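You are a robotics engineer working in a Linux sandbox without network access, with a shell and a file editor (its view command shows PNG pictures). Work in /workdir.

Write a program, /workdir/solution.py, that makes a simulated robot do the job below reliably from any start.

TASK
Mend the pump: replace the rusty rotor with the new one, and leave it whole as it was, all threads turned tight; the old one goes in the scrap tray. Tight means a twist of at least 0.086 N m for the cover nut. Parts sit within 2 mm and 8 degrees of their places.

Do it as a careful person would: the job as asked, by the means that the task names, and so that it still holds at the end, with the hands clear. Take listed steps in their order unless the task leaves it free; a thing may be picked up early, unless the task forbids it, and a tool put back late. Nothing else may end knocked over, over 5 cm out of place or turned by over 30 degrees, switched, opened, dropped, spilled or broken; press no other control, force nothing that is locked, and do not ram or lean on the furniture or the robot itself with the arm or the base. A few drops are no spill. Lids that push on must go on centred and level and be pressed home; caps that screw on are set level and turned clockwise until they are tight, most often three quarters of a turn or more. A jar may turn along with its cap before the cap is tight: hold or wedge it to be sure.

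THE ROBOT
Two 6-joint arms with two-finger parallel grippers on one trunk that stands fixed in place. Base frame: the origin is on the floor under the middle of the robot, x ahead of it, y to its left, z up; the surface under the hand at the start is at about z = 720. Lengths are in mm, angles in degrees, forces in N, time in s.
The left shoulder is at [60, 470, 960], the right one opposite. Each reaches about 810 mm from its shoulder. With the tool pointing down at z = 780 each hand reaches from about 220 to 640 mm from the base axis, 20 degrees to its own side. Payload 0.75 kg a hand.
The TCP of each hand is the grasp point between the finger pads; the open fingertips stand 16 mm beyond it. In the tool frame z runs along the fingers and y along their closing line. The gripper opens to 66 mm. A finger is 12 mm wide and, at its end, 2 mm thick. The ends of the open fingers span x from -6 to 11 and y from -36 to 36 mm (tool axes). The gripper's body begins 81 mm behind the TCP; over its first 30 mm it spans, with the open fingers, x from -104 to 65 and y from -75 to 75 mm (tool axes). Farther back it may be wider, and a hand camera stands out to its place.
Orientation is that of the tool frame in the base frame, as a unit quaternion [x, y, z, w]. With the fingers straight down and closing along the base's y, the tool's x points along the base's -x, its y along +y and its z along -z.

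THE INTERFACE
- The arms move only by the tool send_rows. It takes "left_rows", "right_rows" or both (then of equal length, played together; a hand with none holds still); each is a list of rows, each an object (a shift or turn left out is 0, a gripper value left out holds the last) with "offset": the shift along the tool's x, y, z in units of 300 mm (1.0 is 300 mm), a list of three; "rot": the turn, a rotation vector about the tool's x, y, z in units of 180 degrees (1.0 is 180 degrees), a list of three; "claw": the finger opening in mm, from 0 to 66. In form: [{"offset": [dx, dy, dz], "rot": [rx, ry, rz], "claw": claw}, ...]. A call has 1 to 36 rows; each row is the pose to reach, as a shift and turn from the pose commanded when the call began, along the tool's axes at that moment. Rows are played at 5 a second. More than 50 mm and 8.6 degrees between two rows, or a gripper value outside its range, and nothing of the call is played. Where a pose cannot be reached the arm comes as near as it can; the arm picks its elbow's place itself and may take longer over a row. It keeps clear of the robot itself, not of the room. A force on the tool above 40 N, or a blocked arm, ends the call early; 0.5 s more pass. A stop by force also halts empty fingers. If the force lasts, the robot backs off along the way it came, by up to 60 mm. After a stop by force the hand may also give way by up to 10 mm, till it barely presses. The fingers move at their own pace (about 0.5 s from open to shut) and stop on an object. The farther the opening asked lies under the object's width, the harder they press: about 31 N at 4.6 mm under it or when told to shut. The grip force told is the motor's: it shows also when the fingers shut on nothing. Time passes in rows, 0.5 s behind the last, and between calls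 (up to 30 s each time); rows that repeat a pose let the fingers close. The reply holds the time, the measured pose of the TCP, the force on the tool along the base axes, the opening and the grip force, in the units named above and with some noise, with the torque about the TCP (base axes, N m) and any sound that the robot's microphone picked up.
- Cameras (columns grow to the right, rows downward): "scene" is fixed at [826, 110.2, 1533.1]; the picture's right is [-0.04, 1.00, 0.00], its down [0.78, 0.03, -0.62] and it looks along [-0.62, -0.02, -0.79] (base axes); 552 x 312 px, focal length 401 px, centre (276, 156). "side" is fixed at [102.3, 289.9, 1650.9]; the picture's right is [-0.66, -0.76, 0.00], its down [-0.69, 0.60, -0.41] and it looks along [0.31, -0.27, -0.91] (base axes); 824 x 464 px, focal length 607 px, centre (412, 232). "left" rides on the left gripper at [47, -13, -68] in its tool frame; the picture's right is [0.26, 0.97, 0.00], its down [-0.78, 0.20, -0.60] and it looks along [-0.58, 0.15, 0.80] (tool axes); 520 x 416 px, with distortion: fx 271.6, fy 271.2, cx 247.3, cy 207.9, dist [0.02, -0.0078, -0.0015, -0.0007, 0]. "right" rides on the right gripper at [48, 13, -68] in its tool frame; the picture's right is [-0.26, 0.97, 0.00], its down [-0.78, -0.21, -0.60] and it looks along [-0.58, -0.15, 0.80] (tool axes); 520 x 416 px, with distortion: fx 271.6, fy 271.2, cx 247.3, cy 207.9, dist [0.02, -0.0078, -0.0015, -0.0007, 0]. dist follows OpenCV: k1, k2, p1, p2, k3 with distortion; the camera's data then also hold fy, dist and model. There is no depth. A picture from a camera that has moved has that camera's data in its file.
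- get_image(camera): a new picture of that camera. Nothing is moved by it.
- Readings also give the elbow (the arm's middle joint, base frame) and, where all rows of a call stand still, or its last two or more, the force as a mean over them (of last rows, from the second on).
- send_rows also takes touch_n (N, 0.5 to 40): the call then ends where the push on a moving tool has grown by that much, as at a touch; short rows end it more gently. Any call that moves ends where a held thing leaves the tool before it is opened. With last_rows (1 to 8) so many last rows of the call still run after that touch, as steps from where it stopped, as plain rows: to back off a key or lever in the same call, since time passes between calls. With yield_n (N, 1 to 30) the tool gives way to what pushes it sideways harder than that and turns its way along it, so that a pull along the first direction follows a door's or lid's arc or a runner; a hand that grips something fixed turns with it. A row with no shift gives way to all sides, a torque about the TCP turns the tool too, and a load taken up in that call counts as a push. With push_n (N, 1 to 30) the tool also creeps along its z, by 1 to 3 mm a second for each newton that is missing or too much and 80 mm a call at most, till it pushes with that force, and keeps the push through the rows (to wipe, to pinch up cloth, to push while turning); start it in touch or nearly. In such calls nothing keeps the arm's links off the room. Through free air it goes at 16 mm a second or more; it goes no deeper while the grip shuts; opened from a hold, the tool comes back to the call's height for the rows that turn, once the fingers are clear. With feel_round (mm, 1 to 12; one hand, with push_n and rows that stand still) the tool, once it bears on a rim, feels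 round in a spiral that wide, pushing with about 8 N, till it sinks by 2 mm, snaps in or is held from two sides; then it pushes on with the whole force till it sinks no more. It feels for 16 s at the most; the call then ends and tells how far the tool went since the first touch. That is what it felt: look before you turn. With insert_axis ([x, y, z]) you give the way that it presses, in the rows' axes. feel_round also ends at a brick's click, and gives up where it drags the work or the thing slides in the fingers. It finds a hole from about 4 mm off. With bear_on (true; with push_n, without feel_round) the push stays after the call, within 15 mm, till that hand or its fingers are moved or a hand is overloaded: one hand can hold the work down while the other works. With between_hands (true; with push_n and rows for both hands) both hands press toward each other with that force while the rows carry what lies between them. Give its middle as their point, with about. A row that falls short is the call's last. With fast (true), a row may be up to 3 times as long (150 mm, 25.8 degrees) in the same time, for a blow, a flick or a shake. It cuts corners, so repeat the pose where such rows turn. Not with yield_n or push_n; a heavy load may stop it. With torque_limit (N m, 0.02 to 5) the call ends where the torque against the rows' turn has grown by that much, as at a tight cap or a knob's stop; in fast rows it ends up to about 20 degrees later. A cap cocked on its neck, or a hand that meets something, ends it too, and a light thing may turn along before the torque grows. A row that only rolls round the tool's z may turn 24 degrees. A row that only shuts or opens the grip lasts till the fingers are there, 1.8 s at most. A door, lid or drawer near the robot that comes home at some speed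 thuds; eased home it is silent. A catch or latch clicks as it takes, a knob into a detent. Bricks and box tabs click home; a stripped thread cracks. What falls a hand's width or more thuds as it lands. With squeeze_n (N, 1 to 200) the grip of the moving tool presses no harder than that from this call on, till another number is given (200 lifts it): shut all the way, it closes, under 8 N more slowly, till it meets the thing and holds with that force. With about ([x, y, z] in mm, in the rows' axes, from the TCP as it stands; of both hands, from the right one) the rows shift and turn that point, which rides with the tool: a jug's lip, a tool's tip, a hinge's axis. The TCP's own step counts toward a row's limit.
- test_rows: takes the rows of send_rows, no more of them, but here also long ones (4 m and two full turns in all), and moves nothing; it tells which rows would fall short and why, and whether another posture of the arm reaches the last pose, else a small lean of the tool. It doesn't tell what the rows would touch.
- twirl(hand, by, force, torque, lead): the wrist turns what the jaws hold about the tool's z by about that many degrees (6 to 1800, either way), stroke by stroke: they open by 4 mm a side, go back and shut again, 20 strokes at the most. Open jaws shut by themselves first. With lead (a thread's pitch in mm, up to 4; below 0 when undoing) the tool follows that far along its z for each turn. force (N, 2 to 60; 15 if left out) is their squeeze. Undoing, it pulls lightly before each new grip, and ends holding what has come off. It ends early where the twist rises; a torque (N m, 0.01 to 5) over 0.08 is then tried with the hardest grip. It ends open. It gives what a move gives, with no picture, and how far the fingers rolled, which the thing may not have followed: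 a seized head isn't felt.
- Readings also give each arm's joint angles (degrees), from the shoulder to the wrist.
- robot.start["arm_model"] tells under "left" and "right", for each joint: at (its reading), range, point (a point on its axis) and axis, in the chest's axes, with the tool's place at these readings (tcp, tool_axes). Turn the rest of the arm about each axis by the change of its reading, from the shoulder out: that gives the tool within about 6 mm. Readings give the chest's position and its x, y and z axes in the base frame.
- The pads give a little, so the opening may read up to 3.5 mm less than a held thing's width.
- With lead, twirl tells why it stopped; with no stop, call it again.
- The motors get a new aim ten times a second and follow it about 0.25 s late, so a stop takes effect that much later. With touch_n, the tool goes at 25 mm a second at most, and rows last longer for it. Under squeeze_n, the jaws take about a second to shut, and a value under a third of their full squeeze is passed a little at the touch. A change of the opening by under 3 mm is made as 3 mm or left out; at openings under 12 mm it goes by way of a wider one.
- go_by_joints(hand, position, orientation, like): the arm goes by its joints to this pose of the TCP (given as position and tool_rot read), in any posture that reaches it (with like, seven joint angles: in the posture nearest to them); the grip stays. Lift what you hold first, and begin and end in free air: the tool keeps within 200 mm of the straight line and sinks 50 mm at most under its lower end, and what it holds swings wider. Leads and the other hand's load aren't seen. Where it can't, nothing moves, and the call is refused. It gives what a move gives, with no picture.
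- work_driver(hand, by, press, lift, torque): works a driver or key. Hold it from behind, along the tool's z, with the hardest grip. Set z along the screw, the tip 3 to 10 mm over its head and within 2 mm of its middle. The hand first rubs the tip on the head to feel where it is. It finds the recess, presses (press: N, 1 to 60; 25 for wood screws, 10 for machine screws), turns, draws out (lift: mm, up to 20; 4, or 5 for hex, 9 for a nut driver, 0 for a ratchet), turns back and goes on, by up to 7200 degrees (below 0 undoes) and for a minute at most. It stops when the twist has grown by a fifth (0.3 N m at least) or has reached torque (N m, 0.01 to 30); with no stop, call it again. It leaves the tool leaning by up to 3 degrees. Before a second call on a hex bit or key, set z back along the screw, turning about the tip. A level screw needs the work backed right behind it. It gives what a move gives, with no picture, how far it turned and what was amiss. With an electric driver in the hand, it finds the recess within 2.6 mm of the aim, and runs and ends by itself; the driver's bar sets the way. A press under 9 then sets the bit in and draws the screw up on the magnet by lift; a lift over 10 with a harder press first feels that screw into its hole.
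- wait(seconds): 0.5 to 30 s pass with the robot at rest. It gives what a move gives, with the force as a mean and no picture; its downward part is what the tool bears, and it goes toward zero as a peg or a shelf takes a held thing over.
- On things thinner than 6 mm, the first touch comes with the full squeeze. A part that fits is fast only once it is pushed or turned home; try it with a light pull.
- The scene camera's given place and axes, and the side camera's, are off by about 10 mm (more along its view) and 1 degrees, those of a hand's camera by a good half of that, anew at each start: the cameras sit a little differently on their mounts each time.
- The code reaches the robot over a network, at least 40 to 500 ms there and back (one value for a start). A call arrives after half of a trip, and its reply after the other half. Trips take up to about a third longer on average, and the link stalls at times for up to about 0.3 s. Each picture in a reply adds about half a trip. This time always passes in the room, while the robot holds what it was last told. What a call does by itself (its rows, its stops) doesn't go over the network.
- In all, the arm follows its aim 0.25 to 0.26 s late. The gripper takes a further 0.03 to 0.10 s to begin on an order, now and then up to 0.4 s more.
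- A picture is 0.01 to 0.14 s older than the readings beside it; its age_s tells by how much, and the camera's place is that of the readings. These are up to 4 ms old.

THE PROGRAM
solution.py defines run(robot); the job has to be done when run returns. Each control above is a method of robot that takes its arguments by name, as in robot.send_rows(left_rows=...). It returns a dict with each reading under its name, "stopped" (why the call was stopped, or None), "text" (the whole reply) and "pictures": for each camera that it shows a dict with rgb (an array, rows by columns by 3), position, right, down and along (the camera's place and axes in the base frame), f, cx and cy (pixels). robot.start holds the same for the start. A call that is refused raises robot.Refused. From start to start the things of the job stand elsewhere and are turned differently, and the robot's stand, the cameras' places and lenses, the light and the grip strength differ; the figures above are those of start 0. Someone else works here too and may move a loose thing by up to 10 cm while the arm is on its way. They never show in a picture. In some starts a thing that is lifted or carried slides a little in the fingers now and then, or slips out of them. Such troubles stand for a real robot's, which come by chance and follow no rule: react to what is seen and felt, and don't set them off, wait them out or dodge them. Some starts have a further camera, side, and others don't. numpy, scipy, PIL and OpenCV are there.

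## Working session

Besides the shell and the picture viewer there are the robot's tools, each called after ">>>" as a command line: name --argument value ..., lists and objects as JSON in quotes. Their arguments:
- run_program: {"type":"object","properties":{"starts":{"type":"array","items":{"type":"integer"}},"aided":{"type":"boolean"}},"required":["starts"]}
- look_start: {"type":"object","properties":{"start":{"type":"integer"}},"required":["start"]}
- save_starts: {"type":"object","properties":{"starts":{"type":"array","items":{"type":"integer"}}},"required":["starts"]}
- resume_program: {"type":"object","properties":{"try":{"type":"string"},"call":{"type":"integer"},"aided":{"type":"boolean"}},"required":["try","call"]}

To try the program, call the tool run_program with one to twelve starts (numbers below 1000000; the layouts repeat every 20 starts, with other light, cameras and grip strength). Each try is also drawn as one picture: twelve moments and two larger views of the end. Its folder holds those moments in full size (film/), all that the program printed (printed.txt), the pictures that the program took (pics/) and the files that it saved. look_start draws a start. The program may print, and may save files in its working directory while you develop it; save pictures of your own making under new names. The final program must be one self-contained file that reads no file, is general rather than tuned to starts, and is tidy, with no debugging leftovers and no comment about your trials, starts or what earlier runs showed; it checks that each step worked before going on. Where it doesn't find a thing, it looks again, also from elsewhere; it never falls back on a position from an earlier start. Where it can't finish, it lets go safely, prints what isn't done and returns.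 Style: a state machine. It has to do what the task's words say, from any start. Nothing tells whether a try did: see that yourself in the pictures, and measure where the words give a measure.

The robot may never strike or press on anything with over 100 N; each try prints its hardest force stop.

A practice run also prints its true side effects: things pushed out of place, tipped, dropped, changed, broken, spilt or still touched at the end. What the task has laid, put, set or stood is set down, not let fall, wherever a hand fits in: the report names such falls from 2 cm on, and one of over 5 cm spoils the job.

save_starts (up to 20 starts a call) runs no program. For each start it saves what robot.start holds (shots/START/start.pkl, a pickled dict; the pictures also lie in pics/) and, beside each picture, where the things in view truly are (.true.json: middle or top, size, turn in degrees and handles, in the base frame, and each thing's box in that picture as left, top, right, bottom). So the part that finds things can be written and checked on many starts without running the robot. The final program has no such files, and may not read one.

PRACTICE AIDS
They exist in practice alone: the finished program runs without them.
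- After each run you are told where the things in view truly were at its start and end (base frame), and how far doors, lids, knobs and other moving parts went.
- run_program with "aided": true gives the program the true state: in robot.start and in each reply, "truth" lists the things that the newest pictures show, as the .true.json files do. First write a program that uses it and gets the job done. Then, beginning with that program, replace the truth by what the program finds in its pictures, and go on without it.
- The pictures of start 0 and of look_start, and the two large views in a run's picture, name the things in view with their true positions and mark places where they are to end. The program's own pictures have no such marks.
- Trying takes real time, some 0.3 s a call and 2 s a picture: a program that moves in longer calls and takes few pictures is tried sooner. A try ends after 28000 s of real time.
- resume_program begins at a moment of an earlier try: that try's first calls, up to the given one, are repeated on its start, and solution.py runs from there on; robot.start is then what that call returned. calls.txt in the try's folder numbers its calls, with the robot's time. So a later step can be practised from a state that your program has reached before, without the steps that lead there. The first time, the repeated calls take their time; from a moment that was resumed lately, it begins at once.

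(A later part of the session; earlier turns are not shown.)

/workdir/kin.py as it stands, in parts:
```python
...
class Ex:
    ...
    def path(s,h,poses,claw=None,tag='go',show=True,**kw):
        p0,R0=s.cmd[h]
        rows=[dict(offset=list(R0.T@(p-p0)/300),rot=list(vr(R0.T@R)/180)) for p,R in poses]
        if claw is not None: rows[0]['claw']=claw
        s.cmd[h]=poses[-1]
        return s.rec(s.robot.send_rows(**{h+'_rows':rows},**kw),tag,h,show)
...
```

>>> run_program --starts '[312,313,314,315,316,317,318,319,320,321,322,323]'

```text
start 312: the program ran to its end; ended at 1425 s after 787 calls; force stops 0; side effects: none; picture: runs/062_start312/film.png
truly, at the start (base frame, mm): rotor middle [546.0, -91.0, 751.0], turned 145.0 degrees; pump cover middle [420.0, -30.0, 786.0], turned -90.0 degrees; cover nut middle [420.0, 18.0, 788.0], turned -90.0 degrees; cover nut middle [420.0, -78.0, 788.0], turned -90.0 degrees; rusty rotor middle [420.0, -30.0, 781.0], turned -90.0 degrees; scrap top [460.0, 140.0, 724.0], turned -90.0 degrees; rotor rest middle [490.0, -200.0, 731.0], turned -90.0 degrees; scrap tray middle [460.0, 140.0, 735.0], turned -90.0 degrees; leaflet middle [684.0, -112.0, 853.0], turned -90.0 degrees
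truly, at the end (base frame, mm): rotor middle [420.0, -30.0, 781.0], turned -1.0 degrees; pump cover middle [420.0, -30.0, 786.0], turned -90.0 degrees; cover nut middle [420.0, 18.0, 788.0], turned 148.0 degrees; cover nut middle [420.0, -78.0, 788.0], turned -89.0 degrees; rusty rotor middle [462.0, 143.0, 755.0], turned -46.0 degrees; scrap top [460.0, 140.0, 724.0], turned -90.0 degrees; folded blue shorts middle [379.0, -512.0, 744.0], turned -89.0 degrees; folded blue shorts middle [383.0, -508.0, 728.0], turned -91.0 degrees; rotor rest middle [490.0, -200.0, 731.0], turned -90.0 degrees; scrap tray middle [460.0, 140.0, 735.0], turned -90.0 degrees
Setback in fit_new_rotor: the new rotor doesn't sit right
A nut is turned to 0.20 N m.
A nut is turned to 0.17 N m.
The pump is mended.

start 313: the program ran to its end; ended at 1173 s after 723 calls; force stops 0; side effects: none; picture: runs/062_start313/film.png
truly, at the start (base frame, mm): rotor middle [299.0, -55.0, 751.0], turned -77.0 degrees; pump cover middle [370.0, 20.0, 786.0], turned -90.0 degrees; cover nut middle [370.0, 68.0, 788.0], turned -90.0 degrees; cover nut middle [370.0, -28.0, 788.0], turned -90.0 degrees; rusty rotor middle [370.0, 20.0, 781.0], turned -90.0 degrees; scrap top [410.0, 190.0, 724.0], turned -90.0 degrees; scrap tray middle [410.0, 190.0, 735.0], turned -90.0 degrees; rotor rest middle [440.0, -150.0, 731.0], turned -90.0 degrees; kitchen roll middle [620.0, 220.0, 835.0], turned 90.0 degrees; leaflet middle [634.0, -62.0, 853.0], turned -90.0 degrees
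truly, at the end (base frame, mm): rotor middle [370.0, 20.0, 781.0], turned 180.0 degrees; pump cover middle [370.0, 20.0, 786.0], turned -90.0 degrees; cover nut middle [370.0, 68.0, 788.0], turned 148.0 degrees; cover nut middle [370.0, -28.0, 788.0], turned 150.0 degrees; rusty rotor middle [414.0, 184.0, 755.0], turned -136.0 degrees; scrap top [410.0, 190.0, 724.0], turned -90.0 degrees; folded blue shorts middle [329.0, -462.0, 744.0], turned -89.0 degrees; folded blue shorts middle [333.0, -458.0, 728.0], turned -91.0 degrees; scrap tray middle [410.0, 190.0, 735.0], turned -90.0 degrees; rotor rest middle [440.0, -150.0, 731.0], turned -90.0 degrees; kitchen roll middle [620.0, 220.0, 835.0], turned 90.0 degrees
A nut is turned to 0.22 N m.
A nut is turned to 0.17 N m.
The pump is mended.

start 314: the program ran to its end; ended at 1408 s after 725 calls; force stops 0; side effects: none; picture: runs/062_start314/film.png
truly, at the start (base frame, mm): rotor middle [384.0, -250.0, 751.0], turned -53.0 degrees; pump cover middle [370.0, -30.0, 786.0], turned -90.0 degrees; cover nut middle [370.0, 18.0, 788.0], turned -90.0 degrees; cover nut middle [370.0, -78.0, 788.0], turned -90.0 degrees; rusty rotor middle [370.0, -30.0, 781.0], turned -90.0 degrees; scrap top [410.0, 140.0, 724.0], turned -90.0 degrees; scrap tray middle [410.0, 140.0, 735.0], turned -90.0 degrees; kitchen roll middle [620.0, 170.0, 835.0], turned 90.0 degrees; rotor rest middle [440.0, -200.0, 731.0], turned -90.0 degrees; leaflet middle [634.0, -112.0, 853.0], turned -90.0 degrees; folded blue shorts middle [329.0, -512.0, 744.0], turned -89.0 degrees; folded blue shorts middle [334.0, -508.0, 728.0], turned -91.0 degrees; oil can middle [820.0, 170.0, 813.0], turned 160.0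 degrees
truly, at the end (base frame, mm): rotor middle [370.0, -30.0, 781.0], turned -93.0 degrees; pump cover middle [370.0, -30.0, 786.0], turned -90.0 degrees; cover nut middle [370.0, 18.0, 788.0], turned 150.0 degrees; cover nut middle [370.0, -78.0, 788.0], turned -152.0 degrees; rusty rotor middle [411.0, 145.0, 755.0], turned 46.0 degrees; scrap top [410.0, 140.0, 724.0], turned -90.0 degrees; folded blue shorts middle [329.0, -512.0, 744.0], turned -89.0 degrees; folded blue shorts middle [334.0, -508.0, 728.0], turned -91.0 degrees; rotor rest middle [440.0, -200.0, 731.0], turned -90.0 degrees; scrap tray middle [410.0, 140.0, 735.0], turned -90.0 degrees; kitchen roll middle [620.0, 170.0, 835.0], turned 90.0 degrees
A nut is turned to 0.19 N m.
Setback in put_nut_on: the nut is no longer where it was
A nut is turned to 0.18 N m.
The pump is mended.

start 315: the program ran to its end; ended at 1369 s after 758 calls; force stops 0; side effects: none; picture: runs/062_start315/film.png
truly, at the start (base frame, mm): rotor middle [427.0, -189.0, 751.0], turned 12.0 degrees; pump cover middle [420.0, -30.0, 786.0], turned -90.0 degrees; cover nut middle [420.0, 18.0, 788.0], turned -90.0 degrees; cover nut middle [420.0, -78.0, 788.0], turned -90.0 degrees; rusty rotor middle [420.0, -30.0, 781.0], turned -90.0 degrees; scrap top [460.0, 140.0, 724.0], turned -90.0 degrees; scrap tray middle [460.0, 140.0, 735.0], turned -90.0 degrees; rotor rest middle [490.0, -200.0, 731.0], turned -90.0 degrees; kitchen roll middle [670.0, 170.0, 835.0], turned 90.0 degrees; leaflet middle [684.0, -112.0, 853.0], turned -90.0 degrees; folded blue shorts middle [379.0, -512.0, 744.0], turned -89.0 degrees; folded blue shorts middle [383.0, -508.0, 728.0], turned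 -91.0 degrees
truly, at the end (base frame, mm): rotor middle [420.0, -30.0, 781.0], turned -1.0 degrees; pump cover middle [420.0, -30.0, 786.0], turned -90.0 degrees; cover nut middle [420.0, 18.0, 788.0], turned 31.0 degrees; cover nut middle [420.0, -78.0, 788.0], turned -151.0 degrees; rusty rotor middle [462.0, 134.0, 755.0], turned -45.0 degrees; scrap top [460.0, 140.0, 724.0], turned -90.0 degrees; folded blue shorts middle [379.0, -512.0, 744.0], turned -89.0 degrees; folded blue shorts middle [383.0, -508.0, 728.0], turned -91.0 degrees; rotor rest middle [490.0, -200.0, 731.0], turned -90.0 degrees; scrap tray middle [460.0, 140.0, 735.0], turned -90.0 degrees
Setback in put_nut_on: the nut is no longer where it was
A nut is turned to 0.19 N m.
A nut is turned to 0.20 N m.
The pump is mended.

start 316: the program ran to its end; ended at 1272 s after 703 calls; force stops 0; side effects: none; picture: runs/062_start316/film.png
truly, at the start (base frame, mm): rotor middle [436.0, -173.0, 751.0], turned -74.0 degrees; pump cover middle [320.0, 20.0, 786.0], turned -90.0 degrees; cover nut middle [320.0, 68.0, 788.0], turned -90.0 degrees; cover nut middle [320.0, -28.0, 788.0], turned -90.0 degrees; rusty rotor middle [320.0, 20.0, 781.0], turned -90.0 degrees; scrap top [360.0, 190.0, 724.0], turned -90.0 degrees; kitchen roll middle [570.0, 220.0, 835.0], turned 90.0 degrees; scrap tray middle [360.0, 190.0, 735.0], turned -90.0 degrees; rotor rest middle [394.0, -173.0, 731.0], turned -56.0 degrees; leaflet middle [584.0, -62.0, 853.0], turned -90.0 degrees; oil can middle [770.0, 220.0, 813.0], turned 160.0 degrees
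truly, at the end (base frame, mm): rotor middle [320.0, 20.0, 781.0], turned -90.0 degrees; pump cover middle [320.0, 20.0, 786.0], turned -90.0 degrees; cover nut middle [320.0, 68.0, 788.0], turned -150.0 degrees; cover nut middle [320.0, -28.0, 788.0], turned 148.0 degrees; rusty rotor middle [363.0, 186.0, 755.0], turned -136.0 degrees; scrap top [360.0, 190.0, 724.0], turned -90.0 degrees; folded blue shorts middle [279.0, -462.0, 744.0], turned -89.0 degrees; folded blue shorts middle [283.0, -458.0, 728.0], turned -91.0 degrees; scrap tray middle [360.0, 190.0, 735.0], turned -90.0 degrees; kitchen roll middle [570.0, 220.0, 835.0], turned 90.0 degrees; rotor rest middle [394.0, -173.0, 731.0], turned -56.0 degrees
A nut is turned to 0.20 N m.
A nut is turned to 0.23 N m.
The pump is mended.

start 317: the program ran to its end; ended at 1216 s after 700 calls; force stops 0; side effects: none; picture: runs/062_start317/film.png
truly, at the start (base frame, mm): rotor middle [334.0, -123.0, 751.0], turned -34.0 degrees; pump cover middle [370.0, 20.0, 786.0], turned -90.0 degrees; cover nut middle [370.0, 68.0, 788.0], turned -90.0 degrees; cover nut middle [370.0, -28.0, 788.0], turned -90.0 degrees; rusty rotor middle [370.0, 20.0, 781.0], turned -90.0 degrees; scrap top [410.0, 190.0, 724.0], turned -90.0 degrees; rotor rest middle [440.0, -150.0, 731.0], turned -90.0 degrees; leaflet middle [634.0, -62.0, 853.0], turned -90.0 degrees; scrap tray middle [410.0, 190.0, 735.0], turned -90.0 degrees; kitchen roll middle [620.0, 220.0, 835.0], turned 90.0 degrees; folded blue shorts middle [329.0, -462.0, 744.0], turned -89.0 degrees; folded blue shorts middle [333.0, -458.0, 728.0], turned -91.0 degrees
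truly, at the end (base frame, mm): rotor middle [370.0, 20.0, 781.0], turned 89.0 degrees; pump cover middle [370.0, 20.0, 786.0], turned -90.0 degrees; cover nut middle [370.0, 68.0, 788.0], turned 149.0 degrees; cover nut middle [370.0, -28.0, 788.0], turned 90.0 degrees; rusty rotor middle [413.0, 194.0, 755.0], turned -135.0 degrees; scrap top [410.0, 190.0, 724.0], turned -90.0 degrees; folded blue shorts middle [329.0, -462.0, 744.0], turned -89.0 degrees; folded blue shorts middle [333.0, -458.0, 728.0], turned -91.0 degrees; scrap tray middle [410.0, 190.0, 735.0], turned -90.0 degrees; kitchen roll middle [620.0, 220.0, 835.0], turned 90.0 degrees; rotor rest middle [440.0, -150.0, 731.0], turned -90.0 degrees
A nut is turned to 0.22 N m.
A nut is turned to 0.18 N m.
The pump is mended.

start 318: the program ran to its end; ended at 1320 s after 714 calls; force stops 0; side effects: none; picture: runs/062_start318/film.png
truly, at the start (base frame, mm): rotor middle [363.0, -145.0, 751.0], turned 38.0 degrees; pump cover middle [370.0, -30.0, 786.0], turned -90.0 degrees; cover nut middle [370.0, 18.0, 788.0], turned -90.0 degrees; cover nut middle [370.0, -78.0, 788.0], turned -90.0 degrees; rusty rotor middle [370.0, -30.0, 781.0], turned -90.0 degrees; scrap top [410.0, 140.0, 724.0], turned -90.0 degrees; rotor rest middle [440.0, -200.0, 731.0], turned -90.0 degrees; scrap tray middle [410.0, 140.0, 735.0], turned -90.0 degrees; leaflet middle [634.0, -112.0, 853.0], turned -90.0 degrees; kitchen roll middle [620.0, 170.0, 835.0], turned 90.0 degrees; folded blue shorts middle [329.0, -512.0, 744.0], turned -89.0 degrees; folded blue shorts middle [333.0, -508.0, 728.0], turned -91.0 degrees
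truly, at the end (base frame, mm): rotor middle [370.0, -30.0, 781.0], turned 0.0 degrees; pump cover middle [370.0, -29.0, 786.0], turned -90.0 degrees; cover nut middle [370.0, 18.0, 788.0], turned 149.0 degrees; cover nut middle [370.0, -78.0, 788.0], turned 147.0 degrees; rusty rotor middle [412.0, 145.0, 755.0], turned 45.0 degrees; scrap top [410.0, 140.0, 724.0], turned -90.0 degrees; folded blue shorts middle [329.0, -512.0, 744.0], turned -89.0 degrees; folded blue shorts middle [333.0, -508.0, 728.0], turned -91.0 degrees; rotor rest middle [440.0, -200.0, 731.0], turned -90.0 degrees; scrap tray middle [410.0, 140.0, 735.0], turned -90.0 degrees; kitchen roll middle [620.0, 170.0, 835.0], turned 90.0 degrees
A nut is turned to 0.21 N m.
A nut is turned to 0.21 N m.
The pump is mended.

start 319: the program ran to its end; ended at 1196 s after 696 calls; force stops 0; side effects: none; picture: runs/062_start319/film.png
truly, at the start (base frame, mm): rotor middle [417.0, -161.0, 751.0], turned -148.0 degrees; pump cover middle [420.0, 70.0, 786.0], turned -90.0 degrees; cover nut middle [420.0, 118.0, 788.0], turned -90.0 degrees; cover nut middle [420.0, 22.0, 788.0], turned -90.0 degrees; rusty rotor middle [420.0, 70.0, 781.0], turned -90.0 degrees; scrap top [460.0, 240.0, 724.0], turned -90.0 degrees; rotor rest middle [490.0, -100.0, 731.0], turned -90.0 degrees; scrap tray middle [460.0, 240.0, 735.0], turned -90.0 degrees; kitchen roll middle [670.0, 270.0, 835.0], turned 90.0 degrees; folded blue shorts middle [379.0, -412.0, 744.0], turned -89.0 degrees; folded blue shorts middle [383.0, -408.0, 728.0], turned -91.0 degrees; leaflet middle [684.0, -12.0, 853.0], turned -90.0 degrees
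truly, at the end (base frame, mm): rotor middle [420.0, 70.0, 781.0], turned -89.0 degrees; pump cover middle [420.0, 70.0, 786.0], turned -90.0 degrees; cover nut middle [420.0, 118.0, 788.0], turned 151.0 degrees; cover nut middle [420.0, 22.0, 788.0], turned 150.0 degrees; rusty rotor middle [462.0, 245.0, 755.0], turned -136.0 degrees; scrap top [460.0, 240.0, 724.0], turned -90.0 degrees; folded blue shorts middle [379.0, -412.0, 744.0], turned -89.0 degrees; folded blue shorts middle [383.0, -408.0, 728.0], turned -91.0 degrees; scrap tray middle [460.0, 240.0, 735.0], turned -90.0 degrees; kitchen roll middle [670.0, 270.0, 835.0], turned 90.0 degrees
A nut is turned to 0.17 N m.
A nut is turned to 0.19 N m.
The pump is mended.

start 320: the program ran to its end; ended at 1103 s after 677 calls; force stops 0; side effects: none; picture: runs/062_start320/film.png
truly, at the start (base frame, mm): rotor middle [467.0, -18.0, 751.0], turned -99.0 degrees; pump cover middle [370.0, 70.0, 786.0], turned -90.0 degrees; cover nut middle [370.0, 118.0, 788.0], turned -90.0 degrees; cover nut middle [370.0, 22.0, 788.0], turned -90.0 degrees; rusty rotor middle [370.0, 70.0, 781.0], turned -90.0 degrees; scrap top [410.0, 240.0, 724.0], turned -90.0 degrees; rotor rest middle [440.0, -100.0, 731.0], turned -90.0 degrees; leaflet middle [634.0, -12.0, 853.0], turned -90.0 degrees; scrap tray middle [410.0, 240.0, 735.0], turned -90.0 degrees; kitchen roll middle [620.0, 270.0, 835.0], turned 90.0 degrees; folded blue shorts middle [329.0, -412.0, 744.0], turned -89.0 degrees; folded blue shorts middle [333.0, -408.0, 728.0], turned -91.0 degrees
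truly, at the end (base frame, mm): rotor middle [370.0, 70.0, 781.0], turned -89.0 degrees; pump cover middle [370.0, 70.0, 786.0], turned -90.0 degrees; cover nut middle [370.0, 118.0, 788.0], turned 149.0 degrees; cover nut middle [370.0, 22.0, 788.0], turned 150.0 degrees; rusty rotor middle [412.0, 244.0, 755.0], turned -136.0 degrees; scrap top [410.0, 240.0, 724.0], turned -90.0 degrees; folded blue shorts middle [329.0, -412.0, 744.0], turned -89.0 degrees; folded blue shorts middle [333.0, -408.0, 728.0], turned -91.0 degrees; scrap tray middle [410.0, 240.0, 735.0], turned -90.0 degrees; kitchen roll middle [620.0, 270.0, 835.0], turned 90.0 degrees; rotor rest middle [440.0, -100.0, 731.0], turned -90.0 degrees
A nut is turned to 0.25 N m.
A nut is turned to 0.23 N m.
The pump is mended.

start 321: the program ran to its end; ended at 1188 s after 704 calls; force stops 0; side effects: none; picture: runs/062_start321/film.png
truly, at the start (base frame, mm): rotor middle [383.0, -211.0, 751.0], turned 112.0 degrees; pump cover middle [320.0, 20.0, 786.0], turned -90.0 degrees; cover nut middle [320.0, 68.0, 788.0], turned -90.0 degrees; cover nut middle [320.0, -28.0, 788.0], turned -90.0 degrees; rusty rotor middle [320.0, 20.0, 781.0], turned -90.0 degrees; scrap top [360.0, 190.0, 724.0], turned -90.0 degrees; kitchen roll middle [570.0, 220.0, 835.0], turned 90.0 degrees; scrap tray middle [360.0, 190.0, 735.0], turned -90.0 degrees; rotor rest middle [426.0, -181.0, 731.0], turned -129.0 degrees; leaflet middle [584.0, -62.0, 853.0], turned -90.0 degrees; oil can middle [770.0, 220.0, 813.0], turned 160.0 degrees; folded blue shorts middle [279.0, -462.0, 744.0], turned -89.0 degrees
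truly, at the end (base frame, mm): rotor middle [320.0, 20.0, 781.0], turned 90.0 degrees; pump cover middle [320.0, 20.0, 786.0], turned -90.0 degrees; cover nut middle [320.0, 68.0, 788.0], turned -150.0 degrees; cover nut middle [320.0, -28.0, 788.0], turned 89.0 degrees; rusty rotor middle [363.0, 195.0, 755.0], turned -135.0 degrees; scrap top [360.0, 190.0, 724.0], turned -90.0 degrees; folded blue shorts middle [279.0, -462.0, 744.0], turned -89.0 degrees; folded blue shorts middle [283.0, -458.0, 728.0], turned -91.0 degrees; scrap tray middle [360.0, 190.0, 735.0], turned -90.0 degrees; kitchen roll middle [570.0, 220.0, 835.0], turned 90.0 degrees; rotor rest middle [426.0, -181.0, 731.0], turned -129.0 degrees
A nut is turned to 0.21 N m.
A nut is turned to 0.21 N m.
The pump is mended.

start 322: the program ran to its end; ended at 1324 s after 716 calls; force stops 0; side effects: none; picture: runs/062_start322/film.png
truly, at the start (base frame, mm): rotor middle [328.0, -212.0, 751.0], turned 35.0 degrees; pump cover middle [370.0, 20.0, 786.0], turned -90.0 degrees; cover nut middle [370.0, 68.0, 788.0], turned -90.0 degrees; cover nut middle [370.0, -28.0, 788.0], turned -90.0 degrees; rusty rotor middle [370.0, 20.0, 781.0], turned -90.0 degrees; scrap top [410.0, 190.0, 724.0], turned -90.0 degrees; rotor rest middle [318.0, -171.0, 731.0], turned -115.0 degrees; kitchen roll middle [620.0, 220.0, 835.0], turned 90.0 degrees; scrap tray middle [410.0, 190.0, 735.0], turned -90.0 degrees; leaflet middle [634.0, -62.0, 853.0], turned -90.0 degrees; folded blue shorts middle [329.0, -462.0, 744.0], turned -89.0 degrees; folded blue shorts middle [334.0, -458.0, 728.0], turned -91.0 degrees
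truly, at the end (base frame, mm): rotor middle [370.0, 20.0, 781.0], turned 180.0 degrees; pump cover middle [370.0, 20.0, 786.0], turned -90.0 degrees; cover nut middle [370.0, 68.0, 788.0], turned 151.0 degrees; cover nut middle [370.0, -28.0, 788.0], turned 151.0 degrees; rusty rotor middle [413.0, 193.0, 755.0], turned -135.0 degrees; scrap top [410.0, 190.0, 724.0], turned -90.0 degrees; folded blue shorts middle [329.0, -462.0, 744.0], turned -89.0 degrees; folded blue shorts middle [334.0, -458.0, 728.0], turned -91.0 degrees; rotor rest middle [318.0, -171.0, 731.0], turned -115.0 degrees; scrap tray middle [410.0, 190.0, 735.0], turned -90.0 degrees; kitchen roll middle [620.0, 220.0, 835.0], turned 90.0 degrees
A nut is turned to 0.21 N m.
A nut is turned to 0.19 N m.
The pump is mended.

start 323: the program ran to its end; ended at 1133 s after 711 calls; force stops 0; side effects: none; picture: runs/062_start323/film.png
truly, at the start (base frame, mm): rotor middle [425.0, -210.0, 751.0], turned 125.0 degrees; pump cover middle [420.0, 20.0, 786.0], turned -90.0 degrees; cover nut middle [420.0, 68.0, 788.0], turned -90.0 degrees; cover nut middle [420.0, -28.0, 788.0], turned -90.0 degrees; rusty rotor middle [420.0, 20.0, 781.0], turned -90.0 degrees; scrap top [460.0, 190.0, 724.0], turned -90.0 degrees; scrap tray middle [460.0, 190.0, 735.0], turned -90.0 degrees; kitchen roll middle [670.0, 220.0, 835.0], turned 90.0 degrees; rotor rest middle [490.0, -150.0, 731.0], turned -90.0 degrees; leaflet middle [684.0, -62.0, 853.0], turned -90.0 degrees; folded blue shorts middle [379.0, -462.0, 744.0], turned -89.0 degrees
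truly, at the end (base frame, mm): rotor middle [420.0, 20.0, 781.0], turned -179.0 degrees; pump cover middle [420.0, 20.0, 786.0], turned -90.0 degrees; cover nut middle [420.0, 68.0, 788.0], turned 150.0 degrees; cover nut middle [420.0, -28.0, 788.0], turned -151.0 degrees; rusty rotor middle [461.0, 194.0, 755.0], turned 46.0 degrees; scrap top [460.0, 190.0, 724.0], turned -90.0 degrees; folded blue shorts middle [379.0, -462.0, 744.0], turned -89.0 degrees; folded blue shorts middle [384.0, -458.0, 728.0], turned -91.0 degrees; scrap tray middle [460.0, 190.0, 735.0], turned -90.0 degrees; rotor rest middle [490.0, -150.0, 731.0], turned -90.0 degrees; kitchen roll middle [670.0, 220.0, 835.0], turned 90.0 degrees
A nut is turned to 0.21 N m.
A nut is turned to 0.21 N m.
The pump is mended.
```

```bash
cd /workdir; md5sum solution.py runs/062_start323/solution.py runs/061_start300/solution.py; head -5 runs/062_start312/calls.txt | cut -c1-300; ls runs/062_start312/pics | head -5; ls runs/062_start312/pics | wc -l; ls runs/062_start312/film; cat runs/062_start312/printed.txt
```

```text
177f0c87a8ae9746ff38291309230e98  solution.py
177f0c87a8ae9746ff38291309230e98  runs/062_start323/solution.py
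177f0c87a8ae9746ff38291309230e98  runs/061_start300/solution.py
1 5.8 s go_by_joints
2 9.9 s send_rows
3 10.9 s go_by_joints
4 13.6 s send_rows
5 15.3 s send_rows
000_left.json
000_left.png
000_right.json
000_right.png
000_scene.json
374
00_0s.png
01_38s.png
02_78s.png
03_154s.png
04_220s.png
05_314s.png
06_493s.png
07_684s.png
08_910s.png
09_1065s.png
10_1245s.png
11_1425s.png
Setback in fit_new_rotor: the new rotor doesn't sit right
A nut is turned to 0.20 N m.
A nut is turned to 0.17 N m.
The pump is mended.
```

View /workdir/runs/062_start312/film.png

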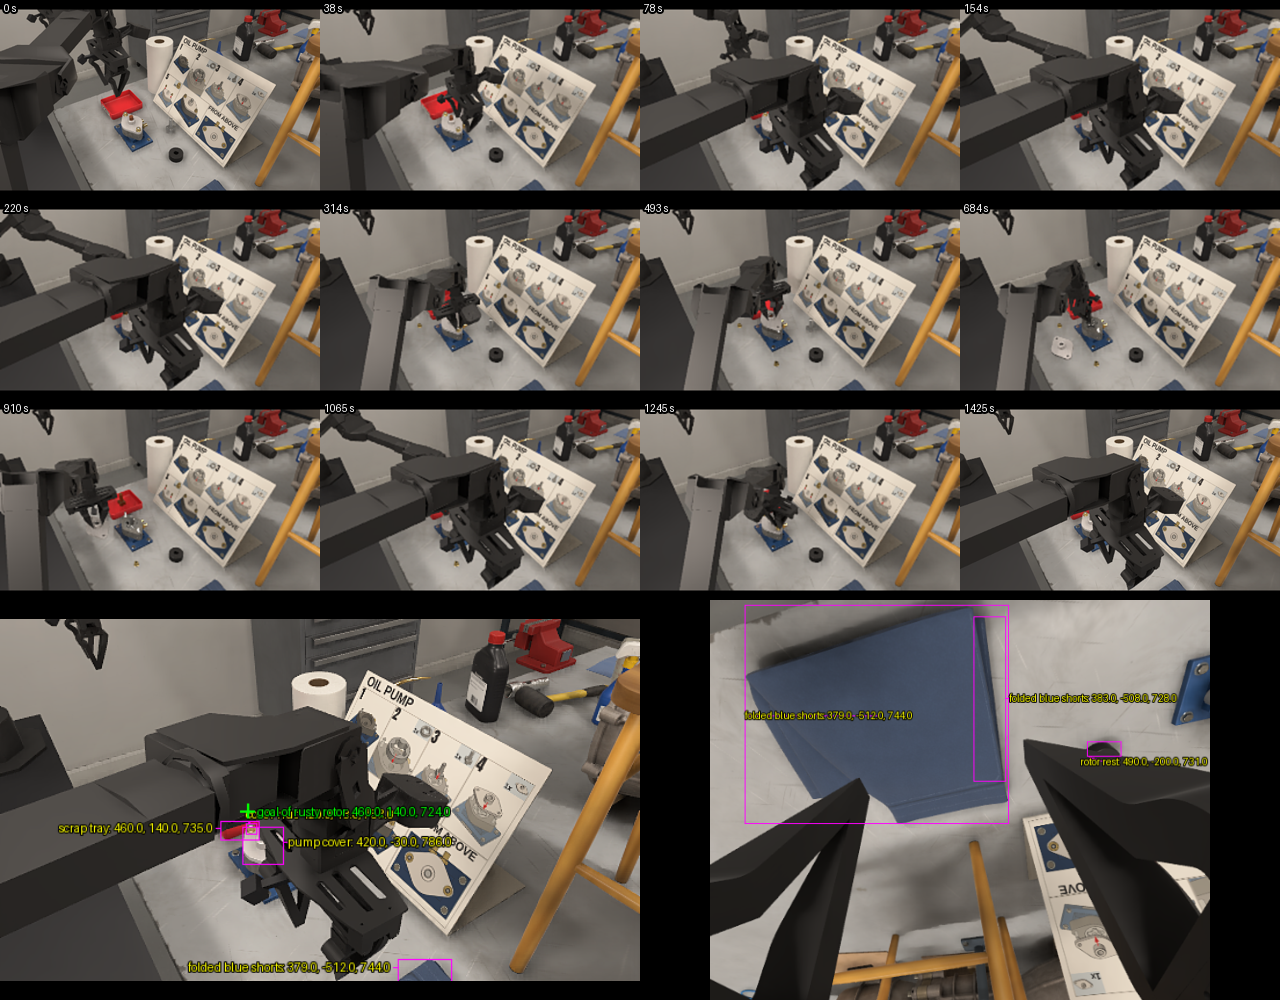

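```bash
cd /workdir && cat > t90.py <<'EOF'
import sys, glob, cv2, numpy as np, os
run, t0, t1, out = sys.argv[1], float(sys.argv[2]), float(sys.argv[3]), sys.argv[4]
calls = [l.split() for l in open(f"runs/{run}/calls.txt") if l.strip()]
shots = [(int(c[0]), float(c[1])) for c in calls if c[3] == "get_image"]
pics = sorted(p for p in glob.glob(f"runs/{run}/pics/*.png") if not os.path.basename(p).startswith("000_"))
print(len(shots), len(pics))
tiles = []
for (n, t), p in zip(shots, pics):
    if t0 <= t <= t1:
        im = cv2.resize(cv2.imread(p), (300, 240), interpolation=cv2.INTER_AREA)
        cv2.putText(im, f"{n} {t:.0f}s {os.path.basename(p)[:3]}", (3, 16), 0, 0.55, (0, 255, 255), 2)
        tiles.append(im)
print(len(tiles))
tiles = tiles[:36]
while len(tiles) % 6: tiles.append(np.zeros_like(tiles[0]))
cv2.imwrite(out, np.vstack([np.hstack(tiles[i:i+6]) for i in range(0, len(tiles), 6)]))
EOF
python t90.py 062_start312 640 900 v/a312.png; python t90.py 061_start311 790 960 v/a311.png
```

```text
183 183
42
165 165
22
```

View /workdir/v/a312.png

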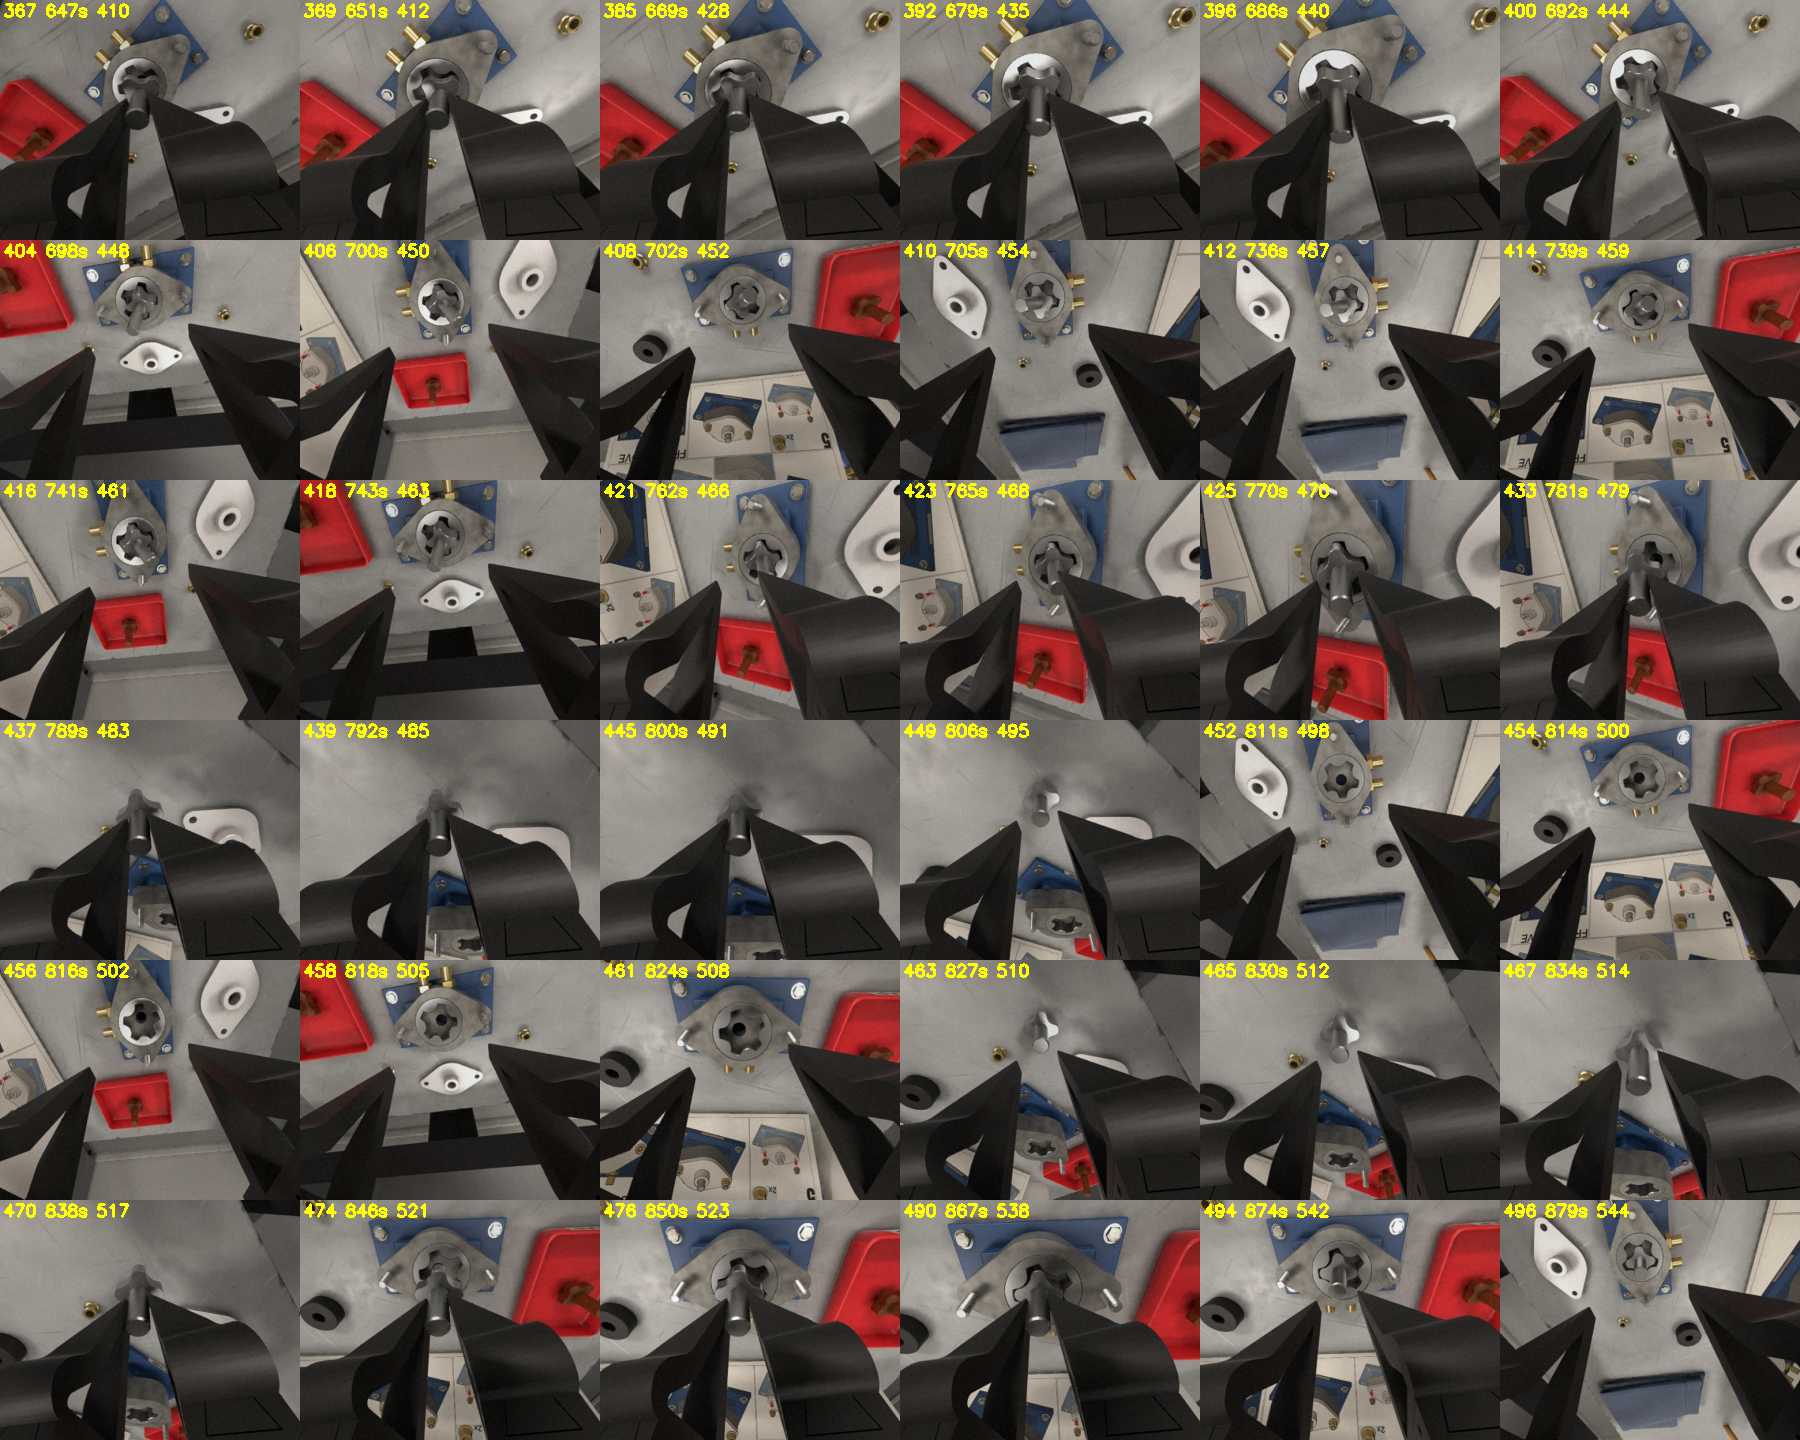

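View /workdir/v/a311.png

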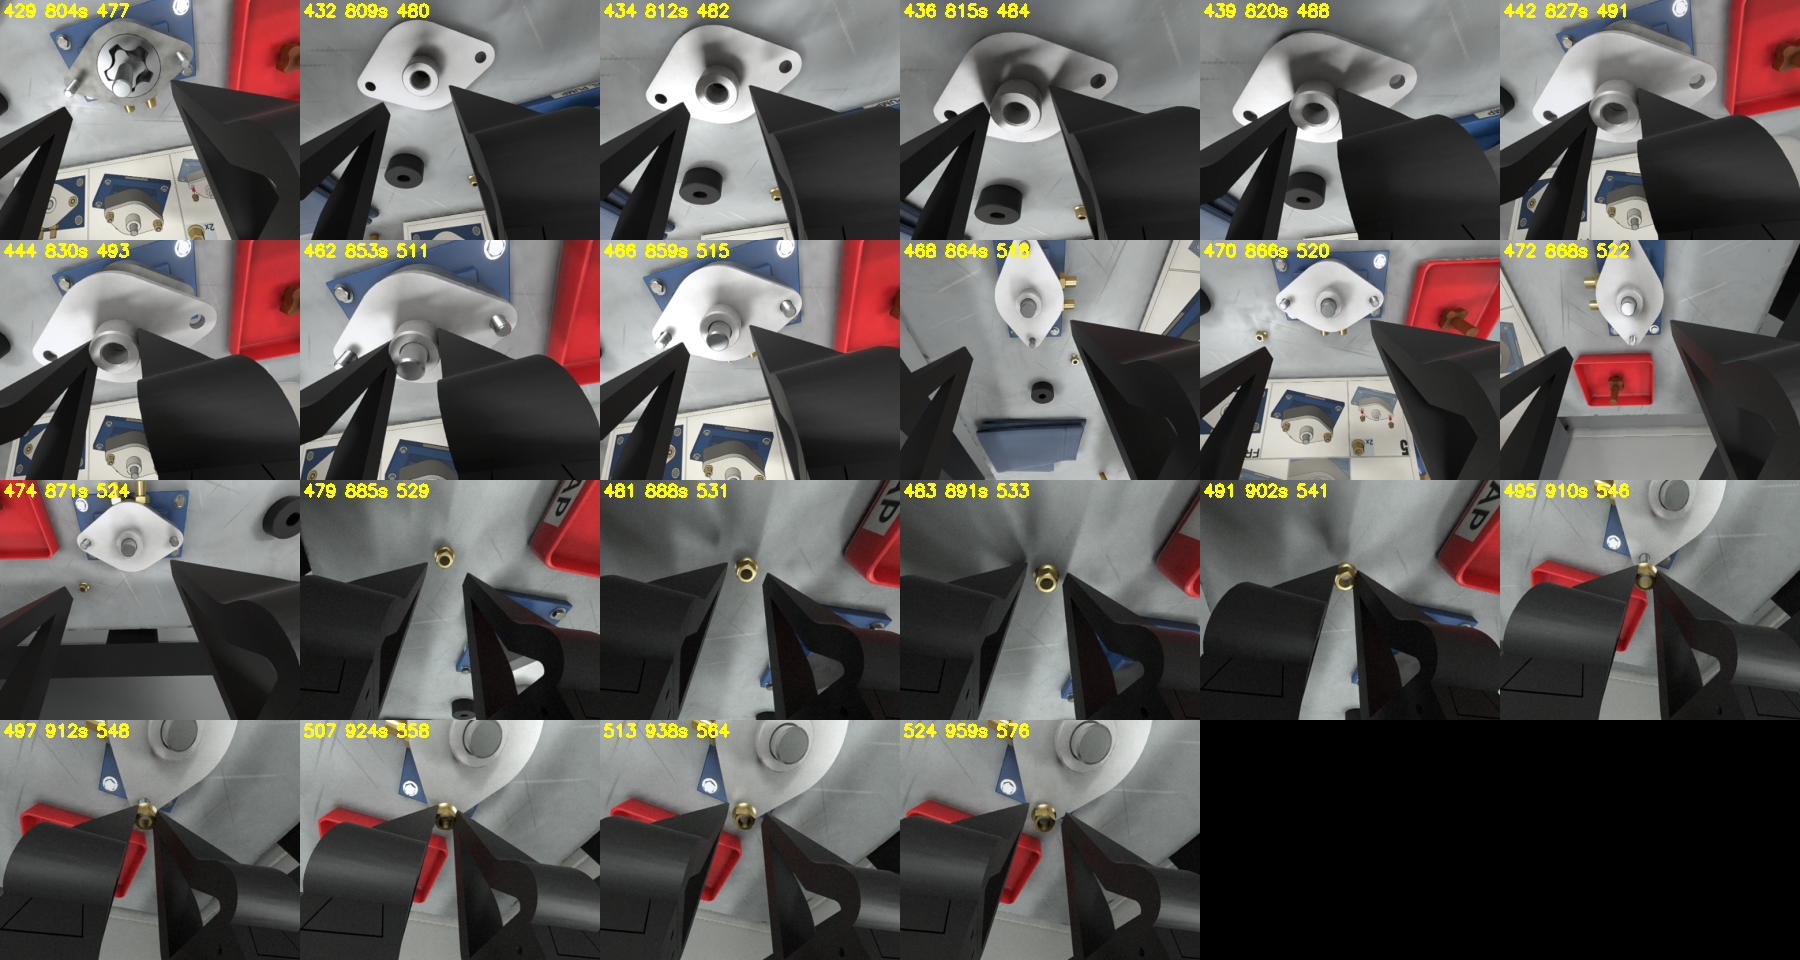

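```bash
cd /workdir && python t90.py 061_start311 700 805 v/a311.png
```

```text
165 165
19
```

View /workdir/v/a311.png

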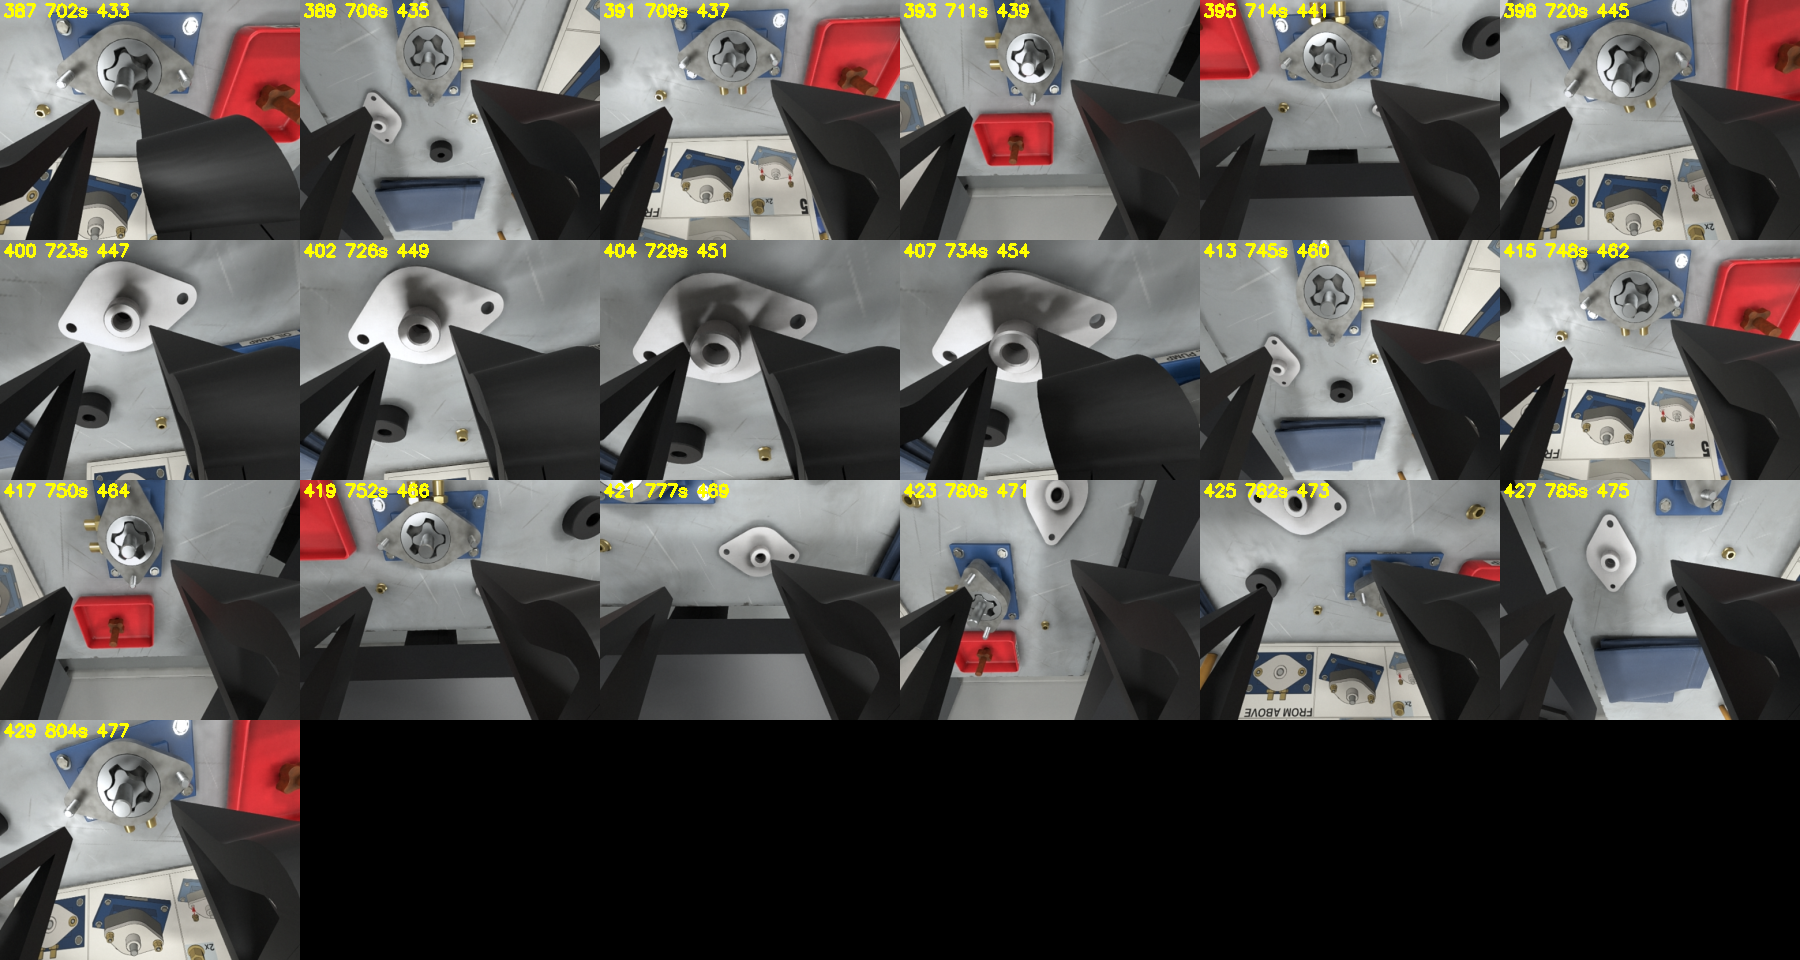

